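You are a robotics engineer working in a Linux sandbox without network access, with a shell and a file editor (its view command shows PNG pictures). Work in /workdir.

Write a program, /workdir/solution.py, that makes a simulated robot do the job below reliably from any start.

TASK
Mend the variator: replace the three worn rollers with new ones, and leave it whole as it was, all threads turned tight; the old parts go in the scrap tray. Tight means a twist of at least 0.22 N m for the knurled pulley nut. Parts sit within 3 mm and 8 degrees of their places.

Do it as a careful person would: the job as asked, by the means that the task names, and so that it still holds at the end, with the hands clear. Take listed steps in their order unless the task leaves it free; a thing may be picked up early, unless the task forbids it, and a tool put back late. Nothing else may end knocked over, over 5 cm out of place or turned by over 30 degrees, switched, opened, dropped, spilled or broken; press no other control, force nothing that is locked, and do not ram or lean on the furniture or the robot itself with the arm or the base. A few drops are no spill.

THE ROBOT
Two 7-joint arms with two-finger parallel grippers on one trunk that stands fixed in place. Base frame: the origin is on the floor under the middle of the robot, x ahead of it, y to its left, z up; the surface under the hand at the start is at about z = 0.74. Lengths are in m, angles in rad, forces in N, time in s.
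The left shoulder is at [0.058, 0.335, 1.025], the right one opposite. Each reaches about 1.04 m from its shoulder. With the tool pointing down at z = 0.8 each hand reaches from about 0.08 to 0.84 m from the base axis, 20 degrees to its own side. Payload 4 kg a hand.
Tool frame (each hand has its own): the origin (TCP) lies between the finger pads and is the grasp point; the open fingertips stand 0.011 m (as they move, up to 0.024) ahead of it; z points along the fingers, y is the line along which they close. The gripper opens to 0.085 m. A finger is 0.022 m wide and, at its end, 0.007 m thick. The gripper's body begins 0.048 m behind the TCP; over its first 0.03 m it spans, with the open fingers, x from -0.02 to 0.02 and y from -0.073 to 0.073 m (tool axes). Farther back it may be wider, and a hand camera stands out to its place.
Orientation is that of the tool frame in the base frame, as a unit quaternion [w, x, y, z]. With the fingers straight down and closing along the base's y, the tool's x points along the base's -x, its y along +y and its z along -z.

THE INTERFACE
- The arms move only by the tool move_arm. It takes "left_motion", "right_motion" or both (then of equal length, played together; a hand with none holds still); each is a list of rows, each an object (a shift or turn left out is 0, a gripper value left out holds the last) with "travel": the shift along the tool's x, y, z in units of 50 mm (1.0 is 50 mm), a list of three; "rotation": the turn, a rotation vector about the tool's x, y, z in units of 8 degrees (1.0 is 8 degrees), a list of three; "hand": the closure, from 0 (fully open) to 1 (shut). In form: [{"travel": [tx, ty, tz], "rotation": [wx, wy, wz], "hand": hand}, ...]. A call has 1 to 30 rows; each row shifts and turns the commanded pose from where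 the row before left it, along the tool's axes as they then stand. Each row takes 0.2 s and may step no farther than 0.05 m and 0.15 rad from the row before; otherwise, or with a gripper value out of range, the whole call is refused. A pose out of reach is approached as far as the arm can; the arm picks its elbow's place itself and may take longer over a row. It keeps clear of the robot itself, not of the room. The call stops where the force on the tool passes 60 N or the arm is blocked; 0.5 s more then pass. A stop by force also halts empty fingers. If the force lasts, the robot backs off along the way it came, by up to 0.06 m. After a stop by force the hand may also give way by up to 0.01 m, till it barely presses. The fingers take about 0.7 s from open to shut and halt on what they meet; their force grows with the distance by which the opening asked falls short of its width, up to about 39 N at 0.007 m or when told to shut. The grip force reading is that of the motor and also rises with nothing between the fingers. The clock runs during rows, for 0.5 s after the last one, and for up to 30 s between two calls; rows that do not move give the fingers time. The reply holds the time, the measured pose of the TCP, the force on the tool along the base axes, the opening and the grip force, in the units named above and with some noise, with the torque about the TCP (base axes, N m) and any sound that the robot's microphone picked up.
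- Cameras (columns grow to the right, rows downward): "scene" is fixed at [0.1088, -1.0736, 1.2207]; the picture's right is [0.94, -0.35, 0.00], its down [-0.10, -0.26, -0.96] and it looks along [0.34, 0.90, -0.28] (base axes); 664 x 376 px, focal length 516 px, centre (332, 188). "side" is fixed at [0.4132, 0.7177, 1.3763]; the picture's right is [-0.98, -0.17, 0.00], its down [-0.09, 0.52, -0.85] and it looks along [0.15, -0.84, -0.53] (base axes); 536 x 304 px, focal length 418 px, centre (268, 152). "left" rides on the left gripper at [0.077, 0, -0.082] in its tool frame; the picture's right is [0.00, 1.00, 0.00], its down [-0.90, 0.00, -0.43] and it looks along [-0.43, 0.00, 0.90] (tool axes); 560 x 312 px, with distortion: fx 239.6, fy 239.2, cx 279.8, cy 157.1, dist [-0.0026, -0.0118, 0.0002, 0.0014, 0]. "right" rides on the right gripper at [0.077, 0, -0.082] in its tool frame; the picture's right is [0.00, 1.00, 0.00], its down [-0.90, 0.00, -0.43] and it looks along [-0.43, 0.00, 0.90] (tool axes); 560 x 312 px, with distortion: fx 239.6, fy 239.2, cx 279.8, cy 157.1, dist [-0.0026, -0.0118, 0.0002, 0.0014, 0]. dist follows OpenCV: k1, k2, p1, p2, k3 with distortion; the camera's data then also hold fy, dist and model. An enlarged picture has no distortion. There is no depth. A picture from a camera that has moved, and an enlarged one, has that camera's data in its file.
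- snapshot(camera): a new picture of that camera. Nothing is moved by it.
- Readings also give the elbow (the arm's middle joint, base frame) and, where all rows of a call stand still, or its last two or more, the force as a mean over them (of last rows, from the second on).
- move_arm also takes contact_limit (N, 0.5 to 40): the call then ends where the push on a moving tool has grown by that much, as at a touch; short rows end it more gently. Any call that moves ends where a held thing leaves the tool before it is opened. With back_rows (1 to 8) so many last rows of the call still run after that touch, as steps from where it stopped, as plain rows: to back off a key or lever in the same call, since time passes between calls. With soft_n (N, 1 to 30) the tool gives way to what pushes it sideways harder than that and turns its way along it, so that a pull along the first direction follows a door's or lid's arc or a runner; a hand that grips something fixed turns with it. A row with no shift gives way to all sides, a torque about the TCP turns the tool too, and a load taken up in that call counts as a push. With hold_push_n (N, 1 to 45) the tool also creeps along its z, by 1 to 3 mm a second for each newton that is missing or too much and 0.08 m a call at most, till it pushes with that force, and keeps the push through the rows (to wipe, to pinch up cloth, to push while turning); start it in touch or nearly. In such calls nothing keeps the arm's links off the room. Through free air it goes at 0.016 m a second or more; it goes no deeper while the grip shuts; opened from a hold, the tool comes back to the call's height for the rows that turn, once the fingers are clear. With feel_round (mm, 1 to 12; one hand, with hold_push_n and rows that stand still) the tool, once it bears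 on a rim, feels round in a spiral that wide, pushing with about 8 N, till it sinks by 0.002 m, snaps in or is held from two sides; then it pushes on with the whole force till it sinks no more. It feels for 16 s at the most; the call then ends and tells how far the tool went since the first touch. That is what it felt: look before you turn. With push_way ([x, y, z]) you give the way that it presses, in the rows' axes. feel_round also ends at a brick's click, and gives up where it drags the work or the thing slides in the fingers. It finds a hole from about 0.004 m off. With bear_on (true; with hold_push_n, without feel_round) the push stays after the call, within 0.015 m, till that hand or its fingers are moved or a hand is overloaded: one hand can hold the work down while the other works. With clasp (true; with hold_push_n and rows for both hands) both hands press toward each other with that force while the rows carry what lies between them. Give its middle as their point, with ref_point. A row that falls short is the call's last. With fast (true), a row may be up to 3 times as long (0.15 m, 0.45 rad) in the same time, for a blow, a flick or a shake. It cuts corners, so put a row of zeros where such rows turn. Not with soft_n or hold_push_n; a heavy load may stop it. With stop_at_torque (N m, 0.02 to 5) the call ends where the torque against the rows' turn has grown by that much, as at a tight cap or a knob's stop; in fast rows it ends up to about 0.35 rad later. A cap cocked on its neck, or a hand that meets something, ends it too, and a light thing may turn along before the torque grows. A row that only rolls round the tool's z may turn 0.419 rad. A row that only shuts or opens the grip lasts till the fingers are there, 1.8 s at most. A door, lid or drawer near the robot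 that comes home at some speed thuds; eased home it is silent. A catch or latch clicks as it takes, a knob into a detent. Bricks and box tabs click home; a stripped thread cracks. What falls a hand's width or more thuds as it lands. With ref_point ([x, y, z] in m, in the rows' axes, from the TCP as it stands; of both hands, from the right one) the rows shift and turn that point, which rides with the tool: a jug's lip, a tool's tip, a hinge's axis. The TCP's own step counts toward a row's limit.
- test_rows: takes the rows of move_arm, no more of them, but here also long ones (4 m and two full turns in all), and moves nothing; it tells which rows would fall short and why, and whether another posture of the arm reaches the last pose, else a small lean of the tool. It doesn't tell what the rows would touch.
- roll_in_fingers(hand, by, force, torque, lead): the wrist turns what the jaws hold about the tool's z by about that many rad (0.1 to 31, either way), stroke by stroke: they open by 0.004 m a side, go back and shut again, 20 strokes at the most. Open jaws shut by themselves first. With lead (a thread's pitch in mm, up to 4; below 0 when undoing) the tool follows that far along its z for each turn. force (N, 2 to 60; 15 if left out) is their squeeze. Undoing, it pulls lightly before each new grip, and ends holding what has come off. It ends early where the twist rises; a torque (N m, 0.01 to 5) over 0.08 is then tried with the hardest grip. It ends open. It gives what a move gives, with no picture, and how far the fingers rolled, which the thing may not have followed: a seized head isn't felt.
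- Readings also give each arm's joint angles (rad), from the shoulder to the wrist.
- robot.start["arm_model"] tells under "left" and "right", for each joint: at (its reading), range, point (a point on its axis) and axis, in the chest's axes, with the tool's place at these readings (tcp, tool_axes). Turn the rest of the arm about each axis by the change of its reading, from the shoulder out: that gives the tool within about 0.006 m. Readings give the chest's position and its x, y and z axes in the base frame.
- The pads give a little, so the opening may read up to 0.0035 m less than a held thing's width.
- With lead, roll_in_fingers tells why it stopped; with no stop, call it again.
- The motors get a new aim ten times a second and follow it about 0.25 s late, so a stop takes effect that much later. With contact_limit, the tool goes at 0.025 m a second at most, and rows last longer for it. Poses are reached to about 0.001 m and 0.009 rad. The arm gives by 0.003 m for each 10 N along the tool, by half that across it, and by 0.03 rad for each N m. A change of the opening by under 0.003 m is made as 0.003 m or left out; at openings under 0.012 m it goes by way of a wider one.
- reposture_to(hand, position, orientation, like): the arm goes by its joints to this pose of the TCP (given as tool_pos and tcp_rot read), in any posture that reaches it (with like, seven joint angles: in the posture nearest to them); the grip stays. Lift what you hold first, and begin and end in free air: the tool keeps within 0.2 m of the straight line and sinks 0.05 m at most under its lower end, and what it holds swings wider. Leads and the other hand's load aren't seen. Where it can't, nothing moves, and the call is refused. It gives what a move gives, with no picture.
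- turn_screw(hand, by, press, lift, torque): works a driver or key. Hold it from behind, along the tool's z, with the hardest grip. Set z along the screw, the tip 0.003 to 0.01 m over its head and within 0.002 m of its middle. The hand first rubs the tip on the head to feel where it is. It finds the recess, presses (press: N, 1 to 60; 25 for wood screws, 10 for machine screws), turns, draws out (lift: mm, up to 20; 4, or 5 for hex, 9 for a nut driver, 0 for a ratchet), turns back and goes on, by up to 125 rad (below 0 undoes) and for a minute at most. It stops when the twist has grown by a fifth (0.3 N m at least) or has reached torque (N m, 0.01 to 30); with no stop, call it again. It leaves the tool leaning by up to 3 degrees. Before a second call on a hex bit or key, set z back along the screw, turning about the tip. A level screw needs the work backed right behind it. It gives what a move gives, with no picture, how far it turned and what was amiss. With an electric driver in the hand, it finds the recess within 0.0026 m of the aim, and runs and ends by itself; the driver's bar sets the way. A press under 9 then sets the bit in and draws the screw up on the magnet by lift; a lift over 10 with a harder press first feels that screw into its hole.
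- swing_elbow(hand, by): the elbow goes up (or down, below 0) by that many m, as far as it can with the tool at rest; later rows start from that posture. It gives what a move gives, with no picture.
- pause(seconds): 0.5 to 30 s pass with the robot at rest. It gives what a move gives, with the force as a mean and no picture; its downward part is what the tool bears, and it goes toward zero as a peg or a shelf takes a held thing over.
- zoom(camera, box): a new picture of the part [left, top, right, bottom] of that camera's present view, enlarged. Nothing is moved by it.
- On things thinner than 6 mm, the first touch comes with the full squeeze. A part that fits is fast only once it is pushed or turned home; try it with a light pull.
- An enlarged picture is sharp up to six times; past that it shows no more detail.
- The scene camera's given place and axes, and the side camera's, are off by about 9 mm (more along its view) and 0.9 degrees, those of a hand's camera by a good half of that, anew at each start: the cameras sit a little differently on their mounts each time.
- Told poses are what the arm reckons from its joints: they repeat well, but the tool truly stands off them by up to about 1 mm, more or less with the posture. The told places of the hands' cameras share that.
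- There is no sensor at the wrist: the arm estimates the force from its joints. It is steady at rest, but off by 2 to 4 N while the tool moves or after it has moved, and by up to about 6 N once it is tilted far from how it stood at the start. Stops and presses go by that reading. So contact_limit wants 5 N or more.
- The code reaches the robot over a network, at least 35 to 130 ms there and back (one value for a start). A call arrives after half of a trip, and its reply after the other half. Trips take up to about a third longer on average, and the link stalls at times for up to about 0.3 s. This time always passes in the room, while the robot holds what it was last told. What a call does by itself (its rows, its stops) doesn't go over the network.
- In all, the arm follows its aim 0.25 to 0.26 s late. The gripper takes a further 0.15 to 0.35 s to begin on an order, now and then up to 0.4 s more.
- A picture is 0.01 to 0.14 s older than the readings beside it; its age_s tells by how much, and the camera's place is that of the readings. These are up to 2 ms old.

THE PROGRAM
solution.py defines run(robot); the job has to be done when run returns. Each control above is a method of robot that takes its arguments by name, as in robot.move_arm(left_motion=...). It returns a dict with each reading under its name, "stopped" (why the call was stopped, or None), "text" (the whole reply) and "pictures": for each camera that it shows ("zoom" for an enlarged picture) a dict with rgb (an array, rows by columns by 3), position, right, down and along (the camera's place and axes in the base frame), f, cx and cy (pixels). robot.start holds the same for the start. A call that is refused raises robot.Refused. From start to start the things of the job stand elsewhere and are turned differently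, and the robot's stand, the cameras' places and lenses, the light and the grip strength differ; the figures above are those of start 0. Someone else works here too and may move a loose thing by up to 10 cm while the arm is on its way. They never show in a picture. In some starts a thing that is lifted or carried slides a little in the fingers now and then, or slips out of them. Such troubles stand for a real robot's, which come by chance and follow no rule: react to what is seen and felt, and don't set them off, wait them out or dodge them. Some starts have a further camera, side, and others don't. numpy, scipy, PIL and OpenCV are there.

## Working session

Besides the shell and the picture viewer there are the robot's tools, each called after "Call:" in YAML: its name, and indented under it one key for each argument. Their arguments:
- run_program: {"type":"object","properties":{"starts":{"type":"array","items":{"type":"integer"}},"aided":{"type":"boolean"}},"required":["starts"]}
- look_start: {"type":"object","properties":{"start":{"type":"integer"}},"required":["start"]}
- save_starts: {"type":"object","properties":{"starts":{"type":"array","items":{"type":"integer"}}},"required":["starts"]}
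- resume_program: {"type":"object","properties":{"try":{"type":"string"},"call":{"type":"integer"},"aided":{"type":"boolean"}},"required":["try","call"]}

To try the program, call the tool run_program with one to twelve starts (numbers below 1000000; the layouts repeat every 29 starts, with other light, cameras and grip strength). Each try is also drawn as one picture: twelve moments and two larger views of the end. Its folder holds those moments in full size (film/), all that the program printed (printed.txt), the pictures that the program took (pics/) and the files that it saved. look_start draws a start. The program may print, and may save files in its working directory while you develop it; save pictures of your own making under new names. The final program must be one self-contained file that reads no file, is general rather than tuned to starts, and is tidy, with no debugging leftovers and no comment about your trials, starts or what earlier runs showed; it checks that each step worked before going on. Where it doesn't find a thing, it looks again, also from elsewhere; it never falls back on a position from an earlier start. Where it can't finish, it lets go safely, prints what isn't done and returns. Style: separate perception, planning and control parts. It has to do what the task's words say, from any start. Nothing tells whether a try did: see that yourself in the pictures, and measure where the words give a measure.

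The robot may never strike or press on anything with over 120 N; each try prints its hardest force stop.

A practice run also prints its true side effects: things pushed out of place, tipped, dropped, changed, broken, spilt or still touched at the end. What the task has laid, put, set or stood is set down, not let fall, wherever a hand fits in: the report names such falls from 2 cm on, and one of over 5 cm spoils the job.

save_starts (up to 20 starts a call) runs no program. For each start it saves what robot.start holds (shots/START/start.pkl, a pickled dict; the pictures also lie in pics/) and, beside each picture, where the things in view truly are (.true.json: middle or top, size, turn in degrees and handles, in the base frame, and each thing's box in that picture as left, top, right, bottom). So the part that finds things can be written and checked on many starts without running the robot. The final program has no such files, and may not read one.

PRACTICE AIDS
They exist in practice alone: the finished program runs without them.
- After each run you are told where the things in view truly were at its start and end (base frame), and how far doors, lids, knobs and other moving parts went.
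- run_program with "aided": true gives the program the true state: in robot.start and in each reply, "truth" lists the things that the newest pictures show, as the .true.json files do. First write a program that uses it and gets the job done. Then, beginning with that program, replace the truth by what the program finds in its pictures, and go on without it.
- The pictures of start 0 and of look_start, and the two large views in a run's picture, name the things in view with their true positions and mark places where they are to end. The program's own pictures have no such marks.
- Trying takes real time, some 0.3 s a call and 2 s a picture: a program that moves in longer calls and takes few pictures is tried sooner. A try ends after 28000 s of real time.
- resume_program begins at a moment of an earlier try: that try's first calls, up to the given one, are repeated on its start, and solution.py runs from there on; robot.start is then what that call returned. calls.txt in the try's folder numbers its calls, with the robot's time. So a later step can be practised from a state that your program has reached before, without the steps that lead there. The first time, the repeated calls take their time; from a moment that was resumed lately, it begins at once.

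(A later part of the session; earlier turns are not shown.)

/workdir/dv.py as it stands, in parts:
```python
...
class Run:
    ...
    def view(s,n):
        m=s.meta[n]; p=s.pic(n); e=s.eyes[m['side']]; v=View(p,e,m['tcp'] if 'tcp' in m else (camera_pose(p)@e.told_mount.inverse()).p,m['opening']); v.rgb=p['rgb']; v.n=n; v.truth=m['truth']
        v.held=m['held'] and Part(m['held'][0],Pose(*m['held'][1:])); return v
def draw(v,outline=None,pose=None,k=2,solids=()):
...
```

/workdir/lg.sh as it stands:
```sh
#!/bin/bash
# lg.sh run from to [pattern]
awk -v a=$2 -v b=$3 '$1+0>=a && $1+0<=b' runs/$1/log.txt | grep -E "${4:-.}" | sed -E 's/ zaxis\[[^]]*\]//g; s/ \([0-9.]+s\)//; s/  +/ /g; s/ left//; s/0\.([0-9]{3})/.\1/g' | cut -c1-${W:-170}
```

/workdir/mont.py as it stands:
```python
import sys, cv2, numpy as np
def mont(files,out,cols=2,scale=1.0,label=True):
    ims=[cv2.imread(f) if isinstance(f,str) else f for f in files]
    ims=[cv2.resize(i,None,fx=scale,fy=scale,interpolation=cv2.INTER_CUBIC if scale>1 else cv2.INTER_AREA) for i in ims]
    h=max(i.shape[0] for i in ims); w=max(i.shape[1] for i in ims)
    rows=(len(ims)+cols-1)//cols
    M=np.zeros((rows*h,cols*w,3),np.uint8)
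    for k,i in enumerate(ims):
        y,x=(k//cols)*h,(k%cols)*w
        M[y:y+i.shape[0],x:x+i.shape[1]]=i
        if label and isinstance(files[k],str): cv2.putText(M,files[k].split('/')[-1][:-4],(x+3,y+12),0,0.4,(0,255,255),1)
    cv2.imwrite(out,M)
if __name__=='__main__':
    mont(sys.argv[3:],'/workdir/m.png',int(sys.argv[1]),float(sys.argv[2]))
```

Call:
run_program:
  starts: [25,9,64,65,66,67,68,69,70,71,72,73]
  aided: true

```text
start 25: the program ran to its end; ended at 952 s after 365 calls; force stops 0; side effects: none; picture: runs/025_start25/film.png
truly, at the start (base frame, m): blue roller middle [0.55, 0.076, 0.751], turned 82.0 degrees; blue roller middle [0.68, -0.162, 0.751], turned 90.0 degrees; blue roller middle [0.536, -0.172, 0.751], turned -6.0 degrees; yellow roller middle [0.627, 0.141, 0.801], turned -150.0 degrees; ramp plate middle [0.661, 0.16, 0.822], turned -90.0 degrees; knurled pulley nut middle [0.66, 0.16, 0.838], turned -90.0 degrees; worn roller middle [0.66, 0.122, 0.801], turned -90.0 degrees; worn roller middle [0.627, 0.179, 0.801], turned 150.0 degrees; scrap tray top [0.683, -0.011, 0.744], turned -73.0 degrees; roller cradle middle [0.59, -0.06, 0.745], turned -90.0 degrees
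truly, at the end (base frame, m): blue roller middle [0.692, 0.179, 0.801], turned -150.0 degrees; yellow roller middle [0.693, 0.141, 0.801], turned -30.0 degrees; blue roller middle [0.661, 0.122, 0.801], turned -90.0 degrees; blue roller middle [0.628, 0.179, 0.801], turned -30.0 degrees; yellow roller middle [0.627, 0.141, 0.801], turned -150.0 degrees; ramp plate middle [0.661, 0.16, 0.822], turned -90.0 degrees; knurled pulley nut middle [0.66, 0.16, 0.838], turned -55.0 degrees; worn roller middle [0.669, -0.03, 0.755], turned 23.0 degrees; worn roller middle [0.698, 0.021, 0.755], turned 23.0 degrees; worn roller middle [0.658, 0.009, 0.755], turned -157.0 degrees; scrap tray top [0.683, -0.011, 0.744], turned -73.0 degrees; roller cradle middle [0.73, 0.38, 0.745], turned -90.0 degrees
295s travel the nut slipped out of the fingers ; 616s refuse the plate does not go in ; 673s travel the plate slipped out of the fingers ; 952s END

start 9: the program ran to its end; ended at 849 s after 322 calls; force stops 0; side effects: none; picture: runs/025_start9/film.png
truly, at the start (base frame, m): blue roller middle [0.714, 0.112, 0.751], turned -43.0 degrees; blue roller middle [0.421, -0.064, 0.751], turned 30.0 degrees; blue roller middle [0.684, -0.028, 0.751], turned 15.0 degrees; yellow roller middle [0.577, 0.041, 0.801], turned -150.0 degrees; ramp plate middle [0.611, 0.06, 0.822], turned -90.0 degrees; knurled pulley nut middle [0.61, 0.06, 0.838], turned -90.0 degrees; worn roller middle [0.61, 0.022, 0.801], turned -90.0 degrees; scrap tray top [0.642, -0.168, 0.744], turned -100.0 degrees; roller cradle middle [0.54, -0.16, 0.745], turned -90.0 degrees; roller cradle middle [0.68, 0.28, 0.745], turned -90.0 degrees; scrap tray middle [0.642,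 -0.168, 0.754], turned -100.0 degrees
truly, at the end (base frame, m): blue roller middle [0.578, 0.079, 0.802], turned -30.0 degrees; yellow roller middle [0.643, 0.041, 0.801], turned -30.0 degrees; blue roller middle [0.643, 0.078, 0.801], turned 30.0 degrees; yellow roller middle [0.61, 0.098, 0.801], turned 90.0 degrees; blue roller middle [0.563, 0.06, 0.804], turned 113.0 degrees; yellow roller middle [0.577, 0.041, 0.801], turned -150.0 degrees; ramp plate middle [0.613, 0.18, 0.754], turned -86.0 degrees; knurled pulley nut middle [0.511, 0.161, 0.747], turned 173.0 degrees; worn roller middle [0.652, -0.182, 0.756], turned -23.0 degrees; worn roller middle [0.649, -0.142, 0.755], turned -68.0 degrees; worn roller middle [0.613, -0.165, 0.756], turned -180.0 degrees; scrap tray top [0.642, -0.168, 0.744], turned -100.0 degrees; roller cradle middle [0.68, 0.28, 0.745], turned -90.0 degrees
Not done: the new rollers are not all in; the ramp plate is off; the nut is not tight. Reason: the new roller cannot be gripped.
299s travel the nut slipped out of the fingers ; 326s travel the plate slipped out of the fingers ; 570s travel the new roller slipped out of the fingers ; 584s take_anyhow the new roller cannot be gripped ; 828s take_anyhow the new roller cannot be gripped ; 849s END

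start 64: the program ran to its end; ended at 882 s after 322 calls; force stops 0; side effects: none; picture: runs/025_start64/film.png
truly, at the start (base frame, m): blue roller middle [0.755, -0.223, 0.751], turned 119.0 degrees; blue roller middle [0.516, -0.144, 0.751], turned -29.0 degrees; blue roller middle [0.547, 0.064, 0.751], turned 77.0 degrees; yellow roller middle [0.627, 0.091, 0.801], turned -150.0 degrees; ramp plate middle [0.66, 0.11, 0.822], turned -90.0 degrees; knurled pulley nut middle [0.66, 0.11, 0.838], turned -90.0 degrees; worn roller middle [0.66, 0.072, 0.801], turned -90.0 degrees; worn roller middle [0.627, 0.129, 0.801], turned 150.0 degrees; scrap tray top [0.682, -0.119, 0.744], turned -93.0 degrees; roller cradle middle [0.73, 0.33, 0.745], turned -90.0 degrees; roller cradle middle [0.59, -0.11, 0.745], turned -90.0 degrees; scrap tray middle [0.682, -0.119, 0.754], turned -93.0 degrees
truly, at the end (base frame, m): blue roller middle [0.661, 0.071, 0.801], turned 90.0 degrees; yellow roller middle [0.693, 0.091, 0.801], turned -30.0 degrees; blue roller middle [0.628, 0.129, 0.801], turned -30.0 degrees; blue roller middle [0.694, 0.129, 0.801], turned -150.0 degrees; yellow roller middle [0.627, 0.091, 0.801], turned -150.0 degrees; ramp plate middle [0.661, 0.11, 0.822], turned -90.0 degrees; knurled pulley nut middle [0.66, 0.11, 0.838], turned -127.0 degrees; worn roller middle [0.688, -0.152, 0.756], turned -22.0 degrees; worn roller middle [0.686, -0.094, 0.755], turned -45.0 degrees; worn roller middle [0.653, -0.132, 0.756], turned -180.0 degrees; scrap tray top [0.682, -0.119, 0.744], turned -93.0 degrees; roller cradle middle [0.73, 0.33, 0.745], turned -90.0 degrees
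325s travel the plate slipped out of the fingers ; 449s travel the worn roller slipped out of the fingers ; 882s END

start 65: the program ran to its end; ended at 839 s after 296 calls; force stops 0; side effects: none; picture: runs/025_start65/film.png
truly, at the start (base frame, m): blue roller middle [0.596, 0.047, 0.751], turned -115.0 degrees; blue roller middle [0.414, -0.089, 0.751], turned 26.0 degrees; blue roller middle [0.538, -0.073, 0.751], turned 62.0 degrees; yellow roller middle [0.627, 0.141, 0.801], turned -150.0 degrees; ramp plate middle [0.661, 0.16, 0.822], turned -90.0 degrees; knurled pulley nut middle [0.66, 0.16, 0.838], turned -90.0 degrees; worn roller middle [0.66, 0.122, 0.801], turned -90.0 degrees; scrap tray top [0.683, -0.043, 0.744], turned -99.0 degrees; roller cradle middle [0.59, -0.06, 0.745], turned -90.0 degrees; roller cradle middle [0.73, 0.38, 0.745], turned -90.0 degrees; scrap tray middle [0.683, -0.043, 0.754], turned -99.0 degrees
truly, at the end (base frame, m): blue roller middle [0.627, 0.178, 0.801], turned -30.0 degrees; yellow roller middle [0.693, 0.141, 0.801], turned -30.0 degrees; blue roller middle [0.693, 0.179, 0.801], turned -149.0 degrees; blue roller middle [0.661, 0.122, 0.801], turned 90.0 degrees; yellow roller middle [0.627, 0.141, 0.801], turned -150.0 degrees; ramp plate middle [0.661, 0.16, 0.822], turned -90.0 degrees; knurled pulley nut middle [0.66, 0.16, 0.838], turned -114.0 degrees; worn roller middle [0.706, -0.045, 0.755], turned -22.0 degrees; worn roller middle [0.693, 0.001, 0.755], turned 67.0 degrees; worn roller middle [0.665, -0.04, 0.755], turned 158.0 degrees; scrap tray top [0.683, -0.043, 0.744], turned -99.0 degrees; roller cradle middle [0.73, 0.38, 0.745], turned -90.0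 degrees
314s travel the plate slipped out of the fingers ; 437s grip the fingers missed the new roller 0.0; 442s measure the new roller is not where it was ; 839s END

start 66: the program ran to its end; ended at 871 s after 310 calls; force stops 0; side effects: none; picture: runs/025_start66/film.png
truly, at the start (base frame, m): blue roller middle [0.439, 0.056, 0.751], turned -110.0 degrees; yellow roller middle [0.643, 0.091, 0.801], turned -30.0 degrees; blue roller middle [0.76, 0.138, 0.751], turned -131.0 degrees; blue roller middle [0.539, 0.01, 0.751], turned -158.0 degrees; yellow roller middle [0.577, 0.091, 0.801], turned -150.0 degrees; ramp plate middle [0.61, 0.11, 0.822], turned -90.0 degrees; knurled pulley nut middle [0.61, 0.11, 0.838], turned -90.0 degrees; worn roller middle [0.61, 0.072, 0.801], turned -90.0 degrees; scrap tray top [0.651, -0.082, 0.744], turned -89.0 degrees; roller cradle middle [0.68, 0.33, 0.745], turned -90.0 degrees; roller cradle middle [0.54, -0.11, 0.745], turned -90.0 degrees; scrap tray middle [0.651, -0.082, 0.754], turned -89.0 degrees
truly, at the end (base frame, m): blue roller middle [0.644, 0.129, 0.801], turned 30.0 degrees; yellow roller middle [0.643, 0.091, 0.801], turned -30.0 degrees; blue roller middle [0.61, 0.073, 0.801], turned 90.0 degrees; blue roller middle [0.577, 0.129, 0.801], turned 150.0 degrees; yellow roller middle [0.577, 0.091, 0.801], turned -150.0 degrees; ramp plate middle [0.61, 0.111, 0.822], turned -91.0 degrees; knurled pulley nut middle [0.61, 0.11, 0.838], turned -66.0 degrees; worn roller middle [0.673, -0.083, 0.755], turned -22.0 degrees; worn roller middle [0.65, -0.041, 0.755], turned -90.0 degrees; worn roller middle [0.632, -0.083, 0.755], turned 157.0 degrees; scrap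 tray top [0.651, -0.082, 0.744], turned -89.0 degrees; roller cradle middle [0.68, 0.33, 0.745], turned -90.0 degrees
306s travel the nut slipped out of the fingers ; 871s END

start 67: the program ran to its end; ended at 957 s after 365 calls; force stops 0; side effects: none; picture: runs/025_start67/film.png
truly, at the start (base frame, m): blue roller middle [0.714, 0.113, 0.751], turned -43.0 degrees; blue roller middle [0.421, -0.063, 0.751], turned 30.0 degrees; blue roller middle [0.684, -0.028, 0.751], turned 15.0 degrees; yellow roller middle [0.577, 0.041, 0.801], turned -150.0 degrees; ramp plate middle [0.61, 0.06, 0.822], turned -90.0 degrees; knurled pulley nut middle [0.61, 0.06, 0.838], turned -90.0 degrees; worn roller middle [0.61, 0.022, 0.801], turned -90.0 degrees; worn roller middle [0.577, 0.079, 0.801], turned 150.0 degrees; scrap tray top [0.642, -0.167, 0.744], turned -100.0 degrees; roller cradle middle [0.54, -0.16, 0.745], turned -90.0 degrees; roller cradle middle [0.68, 0.28, 0.745], turned -90.0 degrees; scrap tray middle [0.642, -0.167, 0.754], turned -100.0 degrees; leaflet middle [0.853, 0.153, 0.873], turned -91.0 degrees; roller cradle middle [0.73, -0.16, 0.745], turned -90.0 degrees
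truly, at the end (base frame, m): blue roller middle [0.578, 0.079, 0.801], turned -30.0 degrees; yellow roller middle [0.643, 0.041, 0.801], turned -30.0 degrees; blue roller middle [0.643, 0.079, 0.801], turned 30.0 degrees; blue roller middle [0.61, 0.022, 0.801], turned -90.0 degrees; yellow roller middle [0.577, 0.041, 0.801], turned -150.0 degrees; ramp plate middle [0.611, 0.06, 0.822], turned -90.0 degrees; knurled pulley nut middle [0.61, 0.06, 0.838], turned 125.0 degrees; worn roller middle [0.66, -0.185, 0.756], turned -20.0 degrees; worn roller middle [0.65, -0.142, 0.755], turned -68.0 degrees; worn roller middle [0.612, -0.174, 0.756], turned 157.0 degrees; scrap tray top [0.642, -0.167, 0.744], turned -100.0 degrees; roller cradle middle [0.68, 0.28, 0.745], turned -90.0 degrees
297s travel the nut slipped out of the fingers ; 324s take_off_plate the plate sticks ; 345s take_off_plate the plate sticks ; 358s take_off_plate the plate sticks ; 708s measure the nut is not where it was ; 957s END

start 68: the program ran to its end; ended at 945 s after 349 calls; force stops 0; side effects: none; picture: runs/025_start68/film.png
truly, at the start (base frame, m): blue roller middle [0.775, -0.029, 0.751], turned 159.0 degrees; blue roller middle [0.548, 0.012, 0.751], turned -92.0 degrees; yellow roller middle [0.66, 0.098, 0.801], turned 90.0 degrees; blue roller middle [0.765, 0.02, 0.751], turned -12.0 degrees; yellow roller middle [0.627, 0.041, 0.801], turned -150.0 degrees; ramp plate middle [0.661, 0.06, 0.822], turned -90.0 degrees; knurled pulley nut middle [0.66, 0.06, 0.838], turned -90.0 degrees; worn roller middle [0.66, 0.022, 0.801], turned -90.0 degrees; worn roller middle [0.627, 0.079, 0.801], turned 150.0 degrees; scrap tray top [0.695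, -0.125, 0.744], turned -84.0 degrees; roller cradle middle [0.59, -0.16, 0.745], turned -90.0 degrees; scrap tray middle [0.695, -0.125, 0.754], turned -84.0 degrees; roller cradle middle [0.73, 0.28, 0.745], turned -90.0 degrees; roller cradle middle [0.78, -0.16, 0.745], turned -90.0 degrees
truly, at the end (base frame, m): blue roller middle [0.661, 0.022, 0.801], turned 90.0 degrees; blue roller middle [0.693, 0.079, 0.801], turned 31.0 degrees; yellow roller middle [0.66, 0.098, 0.801], turned 90.0 degrees; blue roller middle [0.626, 0.079, 0.801], turned -30.0 degrees; ramp plate middle [0.66, 0.06, 0.822], turned -90.0 degrees; knurled pulley nut middle [0.66, 0.06, 0.838], turned -68.0 degrees; worn roller middle [0.69, -0.133, 0.756], turned -45.0 degrees; worn roller middle [0.703, -0.097, 0.756], turned 0.0 degrees; worn roller middle [0.663, -0.1, 0.756], turned -180.0 degrees; scrap tray top [0.695, -0.125, 0.744], turned -84.0 degrees; roller cradle middle [0.73, 0.28, 0.745], turned -90.0 degrees
308s travel the nut slipped out of the fingers ; 540s travel the new roller slipped out of the fingers ; 945s END

start 69: the program ran to its end; ended at 1006 s after 374 calls; force stops 0; side effects: none; picture: runs/025_start69/film.png
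truly, at the start (base frame, m): blue roller middle [0.821, 0.08, 0.751], turned 152.0 degrees; yellow roller middle [0.743, 0.091, 0.801], turned -30.0 degrees; blue roller middle [0.494, 0.033, 0.751], turned -155.0 degrees; blue roller middle [0.548, 0.024, 0.751], turned 114.0 degrees; yellow roller middle [0.677, 0.091, 0.801], turned -150.0 degrees; ramp plate middle [0.711, 0.11, 0.822], turned -90.0 degrees; knurled pulley nut middle [0.71, 0.11, 0.838], turned -90.0 degrees; worn roller middle [0.71, 0.072, 0.801], turned -90.0 degrees; scrap tray top [0.734, -0.133, 0.744], turned -83.0 degrees; roller cradle middle [0.64, -0.11, 0.745], turned -90.0 degrees; scrap tray middle [0.734, -0.133, 0.754], turned -83.0 degrees
truly, at the end (base frame, m): blue roller middle [0.71, 0.071, 0.801], turned 91.0 degrees; yellow roller middle [0.743, 0.091, 0.801], turned -30.0 degrees; blue roller middle [0.743, 0.129, 0.801], turned -150.0 degrees; blue roller middle [0.678, 0.129, 0.801], turned 151.0 degrees; ramp plate middle [0.711, 0.11, 0.822], turned -90.0 degrees; knurled pulley nut middle [0.71, 0.11, 0.838], turned -104.0 degrees; worn roller middle [0.736, -0.146, 0.755], turned -44.0 degrees; worn roller middle [0.725, -0.101, 0.756], turned -45.0 degrees; worn roller middle [0.751, -0.102, 0.755], turned 180.0 degrees; scrap tray top [0.734, -0.133, 0.744], turned -83.0 degrees; roller cradle middle [0.78, 0.33, 0.745], turned -90.0 degrees
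578s take the plate has been moved ; 584s measure the plate is not where it was ; 623s travel the plate slipped out of the fingers ; 668s travel the plate slipped out of the fingers ; 751s travel the nut slipped out of the fingers ; 1006s END

start 70: the program ran to its end; ended at 1017 s after 378 calls; force stops 0; side effects: none; picture: runs/025_start70/film.png
truly, at the start (base frame, m): blue roller middle [0.46, -0.127, 0.751], turned -82.0 degrees; blue roller middle [0.41, -0.158, 0.751], turned -96.0 degrees; yellow roller middle [0.61, 0.048, 0.801], turned 90.0 degrees; blue roller middle [0.368, -0.161, 0.751], turned 150.0 degrees; yellow roller middle [0.577, -0.009, 0.801], turned -150.0 degrees; ramp plate middle [0.61, 0.01, 0.822], turned -90.0 degrees; knurled pulley nut middle [0.61, 0.01, 0.838], turned -90.0 degrees; worn roller middle [0.61, -0.028, 0.801], turned -90.0 degrees; worn roller middle [0.577, 0.029, 0.801], turned 150.0 degrees; scrap tray top [0.626, -0.179, 0.744], turned -82.0 degrees; roller cradle middle [0.54, -0.21, 0.745], turned -90.0 degrees; scrap tray middle [0.626, -0.179, 0.754], turned -82.0 degrees; roller cradle middle [0.68, 0.23, 0.745], turned -90.0 degrees
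truly, at the end (base frame, m): blue roller middle [0.61, -0.027, 0.801], turned -90.0 degrees; blue roller middle [0.578, 0.029, 0.801], turned -30.0 degrees; yellow roller middle [0.61, 0.049, 0.801], turned 90.0 degrees; blue roller middle [0.643, 0.029, 0.801], turned 30.0 degrees; yellow roller middle [0.577, -0.009, 0.801], turned -150.0 degrees; ramp plate middle [0.611, 0.01, 0.822], turned -91.0 degrees; knurled pulley nut middle [0.61, 0.01, 0.838], turned 62.0 degrees; worn roller middle [0.628, -0.212, 0.756], turned -68.0 degrees; worn roller middle [0.623, -0.153, 0.756], turned -89.0 degrees; worn roller middle [0.626, -0.178, 0.756], turned 90.0 degrees; scrap tray top [0.626, -0.179, 0.744], turned -82.0 degrees; roller cradle middle [0.68, 0.23, 0.745], turned -90.0 degrees; roller cradle middle [0.54, -0.21, 0.745], turned -90.0 degrees
447s put_down the place for the worn roller is not free ; 493s travel the new roller slipped out of the fingers ; 765s travel the nut slipped out of the fingers ; 1017s END

start 71: the program ran to its end; ended at 700 s after 324 calls; force stops 2, the hardest at 64 N; side effects: none; picture: runs/025_start71/film.png
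truly, at the start (base frame, m): blue roller middle [0.506, -0.102, 0.751], turned -38.0 degrees; blue roller middle [0.767, 0.194, 0.751], turned 12.0 degrees; yellow roller middle [0.66, 0.148, 0.801], turned 90.0 degrees; blue roller middle [0.564, -0.011, 0.751], turned -118.0 degrees; yellow roller middle [0.627, 0.091, 0.801], turned -150.0 degrees; ramp plate middle [0.66, 0.11, 0.822], turned -90.0 degrees; knurled pulley nut middle [0.66, 0.11, 0.838], turned -90.0 degrees; worn roller middle [0.627, 0.129, 0.801], turned 150.0 degrees; scrap tray top [0.688, -0.102, 0.744], turned -94.0 degrees; roller cradle middle [0.59, -0.11, 0.745], turned -90.0 degrees; scrap tray middle [0.688, -0.102, 0.754], turned -94.0 degrees
truly, at the end (base frame, m): blue roller middle [0.628, 0.129, 0.801], turned -29.0 degrees; yellow roller middle [0.693, 0.091, 0.801], turned -30.0 degrees; blue roller middle [0.66, 0.073, 0.801], turned -90.0 degrees; yellow roller middle [0.659, 0.148, 0.801], turned 90.0 degrees; blue roller middle [0.694, 0.129, 0.801], turned 31.0 degrees; yellow roller middle [0.627, 0.091, 0.801], turned -151.0 degrees; ramp plate middle [0.432, 0.018, 0.748], turned -132.0 degrees; knurled pulley nut middle [0.645, 0.264, 0.747], turned -88.0 degrees; worn roller middle [0.682, -0.122, 0.756], turned -67.0 degrees; scrap tray top [0.688, -0.102, 0.744], turned -94.0 degrees; roller cradle middle [0.73, 0.33, 0.745], turned -90.0 degrees
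Not done: the ramp plate is off; the nut is not tight. Reason: the left arm did not get there (out of reach).
329s travel the plate slipped out of the fingers ; 365s travel the worn roller slipped out of the fingers ; 415s travel the worn roller slipped out of the fingers ; 656s travel there is no clear way for the hand ; 691s travel the left arm did not get there (out of reach) ; 700s END

start 72: the program ran to its end; ended at 948 s after 433 calls; force stops 0; side effects: none; picture: runs/025_start72/film.png
truly, at the start (base frame, m): blue roller middle [0.625, 0.206, 0.751], turned 128.0 degrees; blue roller middle [0.569, 0.017, 0.751], turned 28.0 degrees; yellow roller middle [0.66, 0.148, 0.801], turned 90.0 degrees; blue roller middle [0.549, 0.089, 0.751], turned 47.0 degrees; yellow roller middle [0.627, 0.091, 0.801], turned -150.0 degrees; ramp plate middle [0.66, 0.11, 0.822], turned -90.0 degrees; knurled pulley nut middle [0.66, 0.11, 0.838], turned -90.0 degrees; worn roller middle [0.66, 0.072, 0.801], turned -90.0 degrees; worn roller middle [0.627, 0.129, 0.801], turned 150.0 degrees; scrap tray top [0.688, -0.087, 0.744], turned -83.0 degrees; roller cradle middle [0.59, -0.11, 0.745], turned -90.0 degrees; scrap tray middle [0.688, -0.087, 0.754], turned -83.0 degrees
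truly, at the end (base frame, m): blue roller middle [0.627, 0.128, 0.801], turned -30.0 degrees; blue roller middle [0.661, 0.073, 0.801], turned -90.0 degrees; blue roller middle [0.693, 0.129, 0.801], turned 30.0 degrees; ramp plate middle [0.628, 0.163, 0.82], turned -101.0 degrees; knurled pulley nut middle [0.516, 0.168, 0.747], turned 92.0 degrees; worn roller middle [0.687, -0.093, 0.756], turned -68.0 degrees; worn roller middle [0.707, -0.06, 0.755], turned 0.0 degrees; worn roller middle [0.666, -0.061, 0.755], turned -158.0 degrees; scrap tray top [0.688, -0.087, 0.744], turned -83.0 degrees; roller cradle middle [0.73, 0.33, 0.745], turned -90.0 degrees
Not done: the new rollers are not all in; the ramp plate is off; the nut is not tight. Reason: the left arm did not get there (out of reach).
337s take_off_plate the plate sticks ; 595s travel the plate slipped out of the fingers ; 644s travel the plate slipped out of the fingers ; 714s find_missing a new roller cannot be found ; 945s travel the left arm did not get there (out of reach) ; 948s END

start 73: the program ran to its end; ended at 912 s after 318 calls; force stops 0; side effects: none; picture: runs/025_start73/film.png
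truly, at the start (base frame, m): blue roller middle [0.643, -0.2, 0.751], turned 93.0 degrees; yellow roller middle [0.693, 0.091, 0.801], turned -30.0 degrees; blue roller middle [0.798, 0.009, 0.751], turned 162.0 degrees; blue roller middle [0.565, -0.008, 0.751], turned 166.0 degrees; yellow roller middle [0.627, 0.091, 0.801], turned -150.0 degrees; ramp plate middle [0.661, 0.11, 0.822], turned -90.0 degrees; knurled pulley nut middle [0.66, 0.11, 0.838], turned -90.0 degrees; worn roller middle [0.66, 0.072, 0.801], turned -90.0 degrees; worn roller middle [0.627, 0.129, 0.801], turned 150.0 degrees; scrap tray top [0.69, -0.053, 0.744], turned -94.0 degrees; roller cradle middle [0.59, -0.11, 0.745], turned -90.0 degrees
truly, at the end (base frame, m): blue roller middle [0.628, 0.128, 0.801], turned 150.0 degrees; yellow roller middle [0.693, 0.091, 0.801], turned -30.0 degrees; blue roller middle [0.66, 0.071, 0.801], turned 90.0 degrees; blue roller middle [0.693, 0.129, 0.801], turned -149.0 degrees; yellow roller middle [0.627, 0.091, 0.801], turned -150.0 degrees; ramp plate middle [0.661, 0.11, 0.822], turned -90.0 degrees; knurled pulley nut middle [0.66, 0.11, 0.838], turned 88.0 degrees; worn roller middle [0.69, -0.069, 0.755], turned -67.0 degrees; worn roller middle [0.676, -0.024, 0.755], turned 0.0 degrees; worn roller middle [0.715, -0.026, 0.755], turned -179.0 degrees; scrap tray top [0.69, -0.053, 0.744], turned -94.0 degrees; roller cradle middle [0.73, 0.33, 0.745], turned -90.0 degrees
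320s travel the nut slipped out of the fingers ; 348s travel the plate slipped out of the fingers ; 378s travel the plate slipped out of the fingers ; 912s END
```

```bash
cd /workdir; W=230 ./lg.sh 025_start71 600 702 | grep -v "note V" | head -70
```

```text
 601.9 #247 travel P(.7630,.2233,.8523|y-109.4) at P(.7635,.2234,.8529|y-109.3) tw1.56/1.38 o.0308 F[-2.1, -0.4, 3.5]
 601.9 #248 two_views -> [V246, V248] 
 601.9 #248 locate new roller:P(.7672,.1937,.7509|y0.0) [V246, V248] .7394 -> P(.7673,.1936,.7509|y102.0) TRUE err_mm [ 0.3 -0.4 -0.1] yaw 12.0 tilt 0
 601.9 #248 take new roller:P(.7673,.1936,.7509|y102.0) G(P(.7624,.1925,.7738|y12.0) o.030 w.018)
 607.0 #249 travel P(.7586,.1917,.8186|y12.0) at P(.7588,.1918,.8179|y12.1) tw3.60/3.58 o.0308 F[-1.3, -1.0, 0.8]
 607.0 #250 locate_again new roller:P(.7673,.1936,.7509|y102.0) V250 -> P(.7670,.1933,.7508|y-75.7) TRUE err_mm [-0. -0.7 -0.2] yaw 12.0 tilt 0
 610.4 #252 arrive P(.7599,.1918,.7987|y12.0) errs [-1.2 -0.4 0. ] [0.1 0.1 0.5]
 612.8 #253 touch P(.7621,.1922,.7738|y12.0) .0030 -> False err_mm [-0. -0.1 -0.8] F[-1.9, 1.4, 0.5]
 614.5 #254 grip new roller:P(.7670,.1933,.7508|y102.0) G(P(.7621,.1922,.7738|y12.0) o.030 w.018) at P(.7620,.1923,.7746|y11.9) tw3.60/3.58 o.0181 F[-1.8, 1.4, 0.7]
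 616.1 #255 seat_roller 4
 616.1 #255 over_channel 4
 621.6 #256 travel P(.6598,.0755,.8691|y-89.7) at P(.6601,.0752,.8681|y-89.7) tw2.14/1.98 o.0181 F[-2.6, 0.9, 2.4]
 621.6 #256 sight_in [.6598 .0725 .8008] .0450
 621.6 #257 sight_in -> P(.6597,.1112,.7394|y0.3) 
 621.6 #257 over_channel -> [P(.6599,.0732,.8008|y0.3), G(P(.6598,.0762,.8241|y-89.7) o.023 w.018)] 
 621.6 #257 check_hold
 621.6 #258 locate_held new roller:P(.0031,.0001,.0242|y-179.6) V258 -> P(.0028,.0001,.0239|y-179.6) TRUE err_mm [ 0. 0.4 -0.8] yaw -90.0 tilt 5
 623.9 #259 arrive P(.6599,.0760,.8377|y-89.7) errs [-0.2 -0.1 -0.3]
 628.7 #262 touch P(.6599,.0760,.8227|y-89.7) -> False err_mm [ 0.7 -0.3 -2.4] F[-1.6, 2.8, 6.1]
 632.0 #264 look_in_channels 
 632.0 #264 two_views [.6596 .1105 .8008] .0700 .0700
 633.9 #265 travel P(.6499,.1374,.9026|y-69.6) at P(.6504,.1371,.9024|y-69.5) tw2.40/2.25 o.0227 F[0.2, 1.0, -0.1]
 637.5 #267 travel P(.6343,.0971,.9026|y28.6) at P(.6339,.0972,.9024|y28.2) tw4.00/4.02 o.0227 F[-0.7, 0.9, 1.5]
 637.5 #268 two_views -> [V266, V268] 
 637.5 #268 slot_contents [V266, V268] P(.6596,.1105,.7394|y0.3) -> [new roller, sound roller, new roller, sound roller, new roller, sound roller] 
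 637.5 #268 take_loose plate:P(.5478,.0904,.7440|y4.2)
 637.5 #268 fetch plate:P(.5478,.0904,.7440|y4.2)
 637.5 #268 measure plate:P(.5478,.0904,.7440|y4.2)
 639.1 #269 inspect [.5475 .0904 .7466]
 640.7 #270 travel P(.5210,.0797,.8484|y22.5) at P(.5203,.0789,.8487|y22.8) tw4.03/4.05 o.0448 F[0.1, 2.3, 2.0]
 640.7 #271 two_views [.5475 .0904 .7466] .0775
 641.8 #272 travel P(.5210,.0797,.8484|y22.5) at P(.5215,.0807,.8487|y22.3) tw4.02/4.04 o.0448 F[-0.2, 1.4, 1.5]
 645.4 #274 travel P(.5407,.1181,.8484|y-75.7) at P(.5413,.1179,.8487|y-75.6) tw2.53/2.24 o.0448 F[-0.2, 0.9, 1.3]
 645.4 #275 two_views -> [V273, V275] 
 645.4 #275 match_plate [V273, V275] [.5478 .0904 .744 ] .0250 [-.024 -.012 0. .012 .024] -> P(.5479,.0905,.7455|y4.3) agree 0.98 TRUE err_mm [-0.1 0.5 -0. ] yaw -86.0 tilt 6
 645.4 #275 locate plate:P(.5478,.0904,.7440|y4.2) [V273, V275] .7394 -> P(.5479,.0905,.7455|y4.3) TRUE err_mm [-0.1 0.5 -0. ] yaw -86.0 tilt 6
 645.4 #275 take plate:P(.5479,.0905,.7455|y4.3) G(P(.5451,.0904,.7738|y-30.1) o.044 w.031)
 648.8 #276 travel P(.5406,.0903,.8186|y-30.1) at P(.5404,.0901,.8185|y-30.2) tw3.30/3.17 o.0448 F[-1.9, -0.5, 2.8]
 648.8 #277 locate_again plate:P(.5479,.0905,.7455|y4.3) V277 -> P(.5477,.0906,.7454|y4.3) TRUE err_mm [-0.3 0.6 -0.1] yaw -86.0 tilt 6
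 650.5 #278 arrive P(.5424,.0905,.7987|y-30.1) errs [ 0.5 -0. -0. ]
 652.8 #279 touch P(.5449,.0906,.7738|y-30.1) .0030 -> False err_mm [-0.7 0.3 0.2] F[-2.1, 1.3, 2.1]
 654.4 #280 grip plate:P(.5477,.0906,.7454|y4.3) G(P(.5449,.0906,.7738|y-30.1) o.044 w.031) at P(.5440,.0908,.7733|y-30.3) tw3.32/3.18 o.0313 F[-2.9, 2.4, 3.1]
 655.9 #281 seat_plate 
 655.9 #281 lower_on_shaft 0 .0340 .0120
 655.9 #281 !! TROUBLE travel there is no clear way for the hand 
 655.9 #281 recover 
 658.4 #282 straighten right at P(.5803,-.5456,1.0238|y89.2) tw5.06/5.08 o.0853 F[0.1, 0.0, 0.3]
 658.4 #282 rest right
 658.4 #282 seat_plate 
 658.4 #282 lower_on_shaft 0 .0340 .0120
 660.9 #283 travel P(.6587,.1108,.8865|y-34.1) at P(.6597,.1115,.8903|y-34.0) tw2.99/2.90 o.0297 F[-3.0, 0.2, 3.2]
 660.9 #283 check_hold
 660.9 #284 locate_held plate:P(.0008,-.0001,.0281|y-34.4) V284 
 660.9 #284 refuse 
 660.9 #284 !! TROUBLE refuse the plate does not go in 
 660.9 #284 recover 
 660.9 #284 straighten right at P(.5803,-.5456,1.0238|y89.2) tw5.06/5.08 o.0853 F[0.1, 0.0, 0.3]
 660.9 #284 rest right
 660.9 #284 put_aside
 660.9 #284 put_down P(.4674,-.0553,.7675|y-64.0) bench
 665.2 #285 travel P(.4674,-.0553,.8125|y-64.0) at P(.4678,-.0561,.8148|y-64.0) tw3.02/2.80 o.0297 F[-3.0, 0.8, 14.3]
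 665.2 #286 looks_free V286 bench [ .468 -.056 .7394] .0615 -> True 
 665.2 #286 check_hold
 665.2 #287 locate_held plate:P(.0008,-.0001,.0281|y-34.4) V287 
 667.9 #289 !! TROUBLE put_down the arm did not get there (out of reach) 
 667.9 #289 recover 
 667.9 #289 straighten right at P(.5803,-.5456,1.0238|y89.2) tw5.06/5.08 o.0853 F[0.1, 0.0, 0.3]
 667.9 #289 rest right
 667.9 #289 put_aside
 667.9 #289 put_down P(.4674,-.0553,.7675|y-64.0) bench
```

```bash
cd /workdir; W=230 ./lg.sh 025_start67 305 375 | head -60
```

```text
 306.8 #70 travel P(.6098,.0602,.8873|y-26.5) at P(.6097,.0598,.8872|y-26.3) tw3.17/3.15 o.0448 F[0.6, 1.5, -0.1]
 306.8 #71 on_axis V71 plate P(.6098,.0602,.8138|y0.1) -> P(.6098,.0602,.8140|y0.3) agree 0.79 TRUE err_mm [-1.2 0.2 0.5] yaw -90.0 tilt 0
 306.8 #71 hover_over -> plate:P(.6098,.0602,.8140|y0.3) 
 310.4 #73 arrive P(.6098,.0602,.8674|y-26.5) errs [-0.4 -0.7 0.3] [ 0.3 0.6 -0.2]
 312.8 #74 touch P(.6098,.0602,.8424|y-26.5) .0030 -> False err_mm [-0.4 -0.6 -0.1] F[2.2, 0.0, -0.2]
 314.4 #75 grip plate:P(.6098,.0602,.8140|y0.3) G(P(.6098,.0602,.8424|y-26.5) o.044 w.031) at P(.6092,.0603,.8428|y-26.5) tw3.17/3.14 o.0301 F[0.2, -1.7, 0.5]
 321.6 #81 touch P(.6092,.0603,.8828|y-26.5) .0040 -> True err_mm [-0.5 0.4 32.6] F[-2.5, -0.9, -1.7]
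 324.0 #82 !! TROUBLE take_off_plate the plate sticks 
 324.0 #82 recover 
 327.0 #84 straighten at P(.6095,.0599,.8946|y-25.3) tw3.19/3.17 o.0445 F[0.0, 0.1, 1.0]
 327.0 #84 straighten right at P(.5794,-.5456,1.0255|y89.1) tw4.99/5.08 o.0851 F[0.5, 0.0, 0.3]
 327.0 #84 rest right
 327.0 #84 take_off_plate 
 327.0 #84 hover_over plate
 328.0 #85 travel P(.6098,.0602,.8873|y-26.5) at P(.6096,.0602,.8879|y-26.7) tw3.17/3.14 o.0445 F[-1.1, 1.0, -0.9]
 328.0 #86 on_axis V86 plate P(.6098,.0602,.8138|y0.1) -> P(.6098,.0602,.8139|y-0.1) agree 0.88 TRUE err_mm [-0.2 0.2 0.4] yaw -90.0 tilt 0
 328.0 #86 hover_over -> plate:P(.6098,.0602,.8139|y-0.1) 
 330.0 #87 arrive P(.6098,.0602,.8674|y-26.5) errs [ 0.1 0. -0.4]
 332.4 #88 touch P(.6098,.0602,.8424|y-26.5) .0030 -> False err_mm [-0.4 0.4 0.9] F[0.0, 2.0, 1.2]
 334.2 #89 grip plate:P(.6098,.0602,.8139|y-0.1) G(P(.6098,.0602,.8424|y-26.5) o.044 w.031) at P(.6097,.0602,.8423|y-26.2) tw3.17/3.14 o.0301 F[1.1, -1.2, 0.6]
 343.6 #97 touch P(.6097,.0602,.8823|y-26.2) .0040 -> True err_mm [-0.5 0.2 32.5] F[-0.7, -0.8, -0.1]
 345.1 #98 !! TROUBLE take_off_plate the plate sticks 
 345.1 #98 recover 
 347.1 #99 straighten at P(.6093,.0604,.8945|y-26.2) tw3.17/3.14 o.0445 F[2.5, 1.6, -1.9]
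 347.1 #99 straighten right at P(.5794,-.5456,1.0255|y89.1) tw4.99/5.08 o.0851 F[0.5, 0.0, 0.3]
 347.1 #99 rest right
 347.1 #99 take_off_plate 
 347.1 #99 hover_over plate
 348.1 #100 travel P(.6098,.0602,.8873|y-26.5) at P(.6101,.0604,.8876|y-26.7) tw3.17/3.14 o.0445 F[-1.0, 0.6, -0.9]
 348.1 #101 on_axis V101 plate P(.6098,.0602,.8138|y0.1) -> P(.6098,.0602,.8142|y0.4) agree 0.82 TRUE err_mm [-0.2 0.2 0.7] yaw -90.0 tilt 0
 348.1 #101 hover_over -> plate:P(.6098,.0602,.8142|y0.4) 
 350.0 #102 arrive P(.6098,.0602,.8677|y-26.5) errs [-0.3 0.3 -0.2]
 352.4 #103 touch P(.6098,.0602,.8427|y-26.5) .0030 -> False err_mm [ 0.1 -0.3 0.3] F[1.0, -0.5, 2.2]
 354.0 #104 grip plate:P(.6098,.0602,.8142|y0.4) G(P(.6098,.0602,.8427|y-26.5) o.044 w.031) at P(.6097,.0602,.8425|y-26.5) tw3.17/3.14 o.0301 F[-0.5, -0.9, 2.0]
 356.3 #106 touch P(.6097,.0602,.8825|y-26.5) .0040 -> True err_mm [-0.2 -0.1 39.5] F[0.1, -2.2, -0.1]
 357.7 #107 !! TROUBLE take_off_plate the plate sticks 
 357.7 #107 recover 
 359.7 #108 straighten at P(.6099,.0611,.8886|y-26.6) tw3.17/3.14 o.0445 F[0.4, 0.5, 0.0]
 359.7 #108 rest
 363.2 #109 travel P(.5792,.5452,1.0248|y23.4) at P(.5793,.5456,1.0252|y23.1) tw3.09/3.16 o.0445 F[0.9, 0.6, -0.3]
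 363.2 #109 straighten right at P(.5794,-.5456,1.0255|y89.1) tw4.99/5.08 o.0851 F[0.5, 0.0, 0.3]
 363.2 #109 rest right
 363.2 #109 take_off_plate 
 363.2 #109 hover_over plate
 366.8 #110 travel P(.6098,.0602,.8873|y-26.5) at P(.6114,.0603,.8865|y-26.6) tw3.17/3.14 o.0445 F[1.6, 1.6, -2.8]
 366.8 #111 on_axis V111 plate P(.6098,.0602,.8138|y0.1) -> P(.6098,.0602,.8142|y-0.7) agree 0.86 TRUE err_mm [-0.2 0.2 0.7] yaw -91.0 tilt 0
 366.8 #111 hover_over -> plate:P(.6098,.0602,.8142|y-0.7) 
 368.8 #112 arrive P(.6098,.0602,.8677|y-26.5) errs [ 0.2 -0.1 -0.3]
 371.2 #113 touch P(.6098,.0602,.8427|y-26.5) .0030 -> False err_mm [-0.1 0.2 0. ] F[1.9, 1.0, 1.3]
 373.0 #114 grip plate:P(.6098,.0602,.8142|y-0.7) G(P(.6098,.0602,.8427|y-26.5) o.044 w.031) at P(.6097,.0600,.8427|y-25.9) tw3.19/3.16 o.0301 F[0.9, 0.2, 1.4]
```

```bash
cd /workdir; W=200 ./lg.sh 025_start72 585 760 | grep -v -E "note V|travel P|straighten|rest right|two_views|inspect" | head -70; sed -n 74,83p runs/025_start67/calls.txt | cut -c1-200
```

```text
 585.8 #234 seat_plate 
 585.8 #234 lower_on_shaft 0 .0340 .0120
 592.3 #236 DROP plate row 12 variator [.6599 .1111 .7396] [([.589, .212, .758], 9)]
 595.4 #238 !! TROUBLE travel the plate slipped out of the fingers 
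 595.4 #238 recover 
 595.4 #238 find_missing 
 600.1 #242 match_plate [V240, V242] [.6599 .1111 .8136] .0850 [-.045 -0.03 -.015 0. .015 0.03 ] 
 600.1 #242 search [.6597 .111 .887 ]
 609.0 #245 match_plate [V245] [.5672 .2177 .7396] .0500 [0. .025] -> P(.5903,.2138,.7460|y-9.6) agree 0.95 TRUE err_mm [ 1.3 1.8 -3.5] yaw -101.0 tilt 9
 609.0 #245 spot_plate V245 mask .7396 -> P(.5903,.2138,.7460|y-9.6) 
 609.0 #245 search -> True 
 609.0 #245 look_in_channels 
 616.0 #249 slot_contents [V247, V249] P(.6599,.1111,.7396|y0.3) -> [new roller, sound roller, new roller, sound roller, new roller, sound roller] 
 616.0 #249 take_loose plate:P(.5903,.2138,.7460|y-9.6)
 616.0 #249 fetch plate:P(.5903,.2138,.7460|y-9.6)
 616.0 #249 measure plate:P(.5903,.2138,.7460|y-9.6)
 623.4 #256 match_plate [V254, V256] [.5903 .2138 .746 ] .0250 [-.024 -.012 0. .012 .024] -> P(.5892,.2112,.7487|y-9.7) agree 0.98 TRUE err_mm [ 0.2 -0.8 -0.8] yaw -101.0 tilt 9
 623.4 #256 locate plate:P(.5903,.2138,.7460|y-9.6) [V254, V256] .7396 -> P(.5892,.2112,.7487|y-9.7) TRUE err_mm [ 0.2 -0.8 -0.8] yaw -101.0 tilt 9
 623.4 #256 take plate:P(.5892,.2112,.7487|y-9.7) G(P(.5878,.2154,.7768|y-0.1) o.044 w.031)
 627.9 #258 locate_again plate:P(.5892,.2112,.7487|y-9.7) V258 -> P(.5887,.2113,.7486|y-9.6) TRUE err_mm [-0.3 -0.7 -0.9] yaw -101.0 tilt 9
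 629.8 #259 arrive P(.5860,.2190,.8015|y0.0) errs [-0. 0. -0.3]
 632.1 #260 touch P(.5873,.2154,.7768|y0.0) .0030 -> False err_mm [0.2 0.6 0.4] F[0.6, 0.0, 2.6]
 633.8 #261 grip plate:P(.5887,.2113,.7486|y-9.6) G(P(.5873,.2154,.7768|y0.0) o.044 w.031) at P(.5874,.2149,.7765|y-0.0) tw3.20/3.12 o.0316 F[0.0, 0.4, 2.5]
 635.4 #262 seat_plate 
 635.4 #262 lower_on_shaft 0 .0340 .0120
 640.8 #264 DROP plate row 8 variator [.6599 .1111 .7396] [([.628, .163, 0.82], 49)]
 643.9 #266 !! TROUBLE travel the plate slipped out of the fingers 
 643.9 #266 recover 
 643.9 #266 find_missing 
 648.6 #270 match_plate [V268, V270] [.6599 .1111 .8136] .0850 [-.045 -0.03 -.015 0. .015 0.03 ] 
 648.6 #270 search [.6605 .1106 .8867]
 652.8 #272 match_plate [V272] [.7124 .2173 .7396] .0500 [0. .025] 
 652.8 #272 spot_plate V272 mask .7396 
 659.7 #274 spot_plate V274 mask .7396 
 661.4 #276 match_plate [V276] [.5427 .0716 .7396] .0500 [0. .025] -> P(.6278,.0698,.7477|y-45.6) agree 0.63 TRUE err_mm [ -0.2 -93.2 -63.8] yaw -101.0 tilt 49
 661.4 #276 spot_plate V276 mask .7396 -> P(.6278,.0698,.7477|y-45.6) 
 661.4 #276 search -> True 
 661.4 #276 look_in_channels 
 667.7 #280 slot_contents [V278, V280] P(.6599,.1111,.7396|y0.3) -> [new roller, sound roller, None, sound roller, new roller, sound roller] 
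 667.7 #280 find_missing 
 672.3 #284 spot_drum [V282, V284] new roller mask .7396 
 672.3 #284 search [.6605 .1106 .8867]
 713.9 #308 search -> False 
 713.9 #308 !! TROUBLE find_missing a new roller cannot be found 
 713.9 #308 recover 
 713.9 #308 find_missing 
 721.5 #312 spot_drum [V310, V312] new roller mask .7396 
 721.5 #312 search [.6605 .1106 .8867]
74 312.8 s move_arm
75 314.4 s move_arm
76 315.8 s move_arm
77 316.9 s pause
78 318.2 s move_arm
79 319.3 s pause
80 320.5 s move_arm
81 321.6 s pause
82 324.0 s move_arm
83 326.1 s move_arm
```

```bash
cd /workdir; W=200 ./lg.sh 025_start9 560 640 | grep -v -E "note V|travel P|straighten|rest right|two_views|inspect" | head -40; cat dv.py
```

```text
 566.8 #228 DROP new roller row 19 variator [.6102 .0601 .7398] [([.578, .079, .802], 1), ([.643, .078, .801], 0), ([.563, 0.06, .804], 122)]
 569.7 #230 !! TROUBLE travel the new roller slipped out of the fingers 
 569.7 #230 recover 
 571.1 #231 find_missing 
 576.0 #235 spot_drum [V233, V235] new roller mask .7398 -> P(.5627,.0597,.8039|y10.4) TRUE err_mm [-0.3 -0.3 -0.1] yaw 113.0 tilt 122
 576.0 #235 note_in_place new roller:P(.5627,.0597,.8039|y10.4) -> False 
 576.0 #235 take_loose new roller:P(.5627,.0597,.8039|y10.4)
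 576.0 #235 fetch new roller:P(.5627,.0597,.8039|y10.4)
 576.0 #235 measure new roller:P(.5627,.0597,.8039|y10.4)
 584.4 #242 locate new roller:P(.5627,.0597,.8039|y10.4) [V240, V242] .7398 -> P(.5630,.0598,.8027|y-23.7) TRUE err_mm [ 0. -0.2 -1.3] yaw 113.0 tilt 122
 584.4 #242 take_anyhow new roller:P(.5630,.0598,.8027|y-23.7)
 584.4 #242 pinch new roller:P(.5630,.0598,.8027|y-23.7) 
 584.4 #242 any_grasp new roller:P(.5630,.0598,.8027|y-23.7) 
 584.4 #242 pinch new roller:P(.5630,.0598,.8027|y-23.7) 
 584.4 #242 any_grasp new roller:P(.5630,.0598,.8027|y-23.7) 
 584.4 #242 !! TROUBLE take_anyhow the new roller cannot be gripped 
 584.4 #242 recover 
 584.4 #242 find_missing 
 611.6 #246 spot_drum [V244, V246] new roller mask .7398 -> P(.5623,.0597,.8029|y3.4) TRUE err_mm [-0.7 -0.3 -1.1] yaw 113.0 tilt 122
 611.6 #246 note_in_place new roller:P(.5623,.0597,.8029|y3.4) -> False 
 611.6 #246 take_loose new roller:P(.5623,.0597,.8029|y3.4)
 611.6 #246 fetch new roller:P(.5623,.0597,.8029|y3.4)
 611.6 #246 measure new roller:P(.5623,.0597,.8029|y3.4)
 619.8 #253 locate new roller:P(.5623,.0597,.8029|y3.4) [V251, V253] .7398 -> P(.5631,.0599,.8030|y5.8) TRUE err_mm [ 0.1 -0.1 -1. ] yaw 113.0 tilt 122
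 619.8 #253 take_anyhow new roller:P(.5631,.0599,.8030|y5.8)
 619.8 #253 pinch new roller:P(.5631,.0599,.8030|y5.8) 
 619.8 #253 any_grasp new roller:P(.5631,.0599,.8030|y5.8) 
 619.8 #253 pinch new roller:P(.5631,.0599,.8030|y5.8) 
 619.8 #253 any_grasp new roller:P(.5631,.0599,.8030|y5.8) 
 619.8 #253 !! TROUBLE take_anyhow the new roller cannot be gripped 
 619.8 #253 recover 
 619.8 #253 find_missing 
# offline access to the views of a dev run
import pickle, json, sys
from mont import mont
exec(open('/workdir/src/a_geom.py').read()+open('/workdir/src/b_percep.py').read()+open('/workdir/src/c_plan.py').read())
np.set_printoptions(precision=4,suppress=True,linewidth=170)
class Run:
    def __init__(s,d):
        s.d='/workdir/runs/'+d; s.k=pickle.load(open(s.d+'/views.pkl','rb')); s.meta={v['n']:v for v in s.k['views']}
        s.eyes={}
        import glob; s.files=dict(zip([v['n'] for v in s.k['views']],sorted(glob.glob(s.d+'/pics/*_zoom.png'),key=lambda f:int(f.split('/')[-1].split('_')[0]))))
        for side,e in s.k['eyes'].items():
            eye=Eye.__new__(Eye); eye.told_mount=Pose(*e['mount']); eye.bench_colour=e['colour']; eye.f=e['f']; eye.centre=e['centre']; eye.size=e['size']; eye.calibrated=True
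            last=[v for v in s.k['views'] if v['side']==side][-1]; eye.error=Pose(*last['error']); eye.fingers=Pose(last.get('fingers',[0,0,0])); s.eyes[side]=eye
        s.variator=Pose(*s.k['variator']) if s.k['variator'] else None
    def pic(s,n):
        j=json.load(open(s.files[n][:-3]+'json')); j=j.get('camera',j)
        p={k:(np.array(v) if isinstance(v,list) else v) for k,v in j.items()}; p['rgb']=cv2.imread(s.files[n])[...,::-1]; return p
    def view(s,n):
        m=s.meta[n]; p=s.pic(n); e=s.eyes[m['side']]; v=View(p,e,m['tcp'] if 'tcp' in m else (camera_pose(p)@e.told_mount.inverse()).p,m['opening']); v.rgb=p['rgb']; v.n=n; v.truth=m['truth']
        v.held=m['held'] and Part(m['held'][0],Pose(*m['held'][1:])); return v
def draw(v,outline=None,pose=None,k=2,solids=()):
    im=cv2.resize(v.rgb[...,::-1].copy(),None,fx=k,fy=k,interpolation=cv2.INTER_CUBIC)
    if outline is not None:
        e=find_edges(v,outline,pose,3); px=v.project(pose(e[0])); err=((px-e[1])*e[2]).sum(1)
        tol=max(1.0,0.0004/v.pixel_size(pose.p))
        for p,g,x in zip(px,e[3],err): cv2.circle(im,tuple(((p+.5)*k-.5).round().astype(int).tolist()),1,(0,255,0) if g and abs(x)<tol else (0,0,255) if g else (255,0,255),-1)
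    for so in solids: cv2.polylines(im,[cv2.convexHull(((v.project(so.corners())+.5)*k-.5).round().astype(np.int32))],True,(0,255,255),1)
    cv2.putText(im,str(v.n),(3,14),0,.5,(0,255,255),1)
    return im
```

```bash
cd /workdir; cat > v_.py <<'EOF'
from dv import *
r=Run('025_start72'); r2=Run('025_start9')
ims=[draw(r.view(n),k=1) for n in (268,270)]+[draw(r2.view(n),k=1) for n in (240,242)]
mont(ims,'m.png',2)
EOF
python3 v_.py
```

```text
(no output)
```

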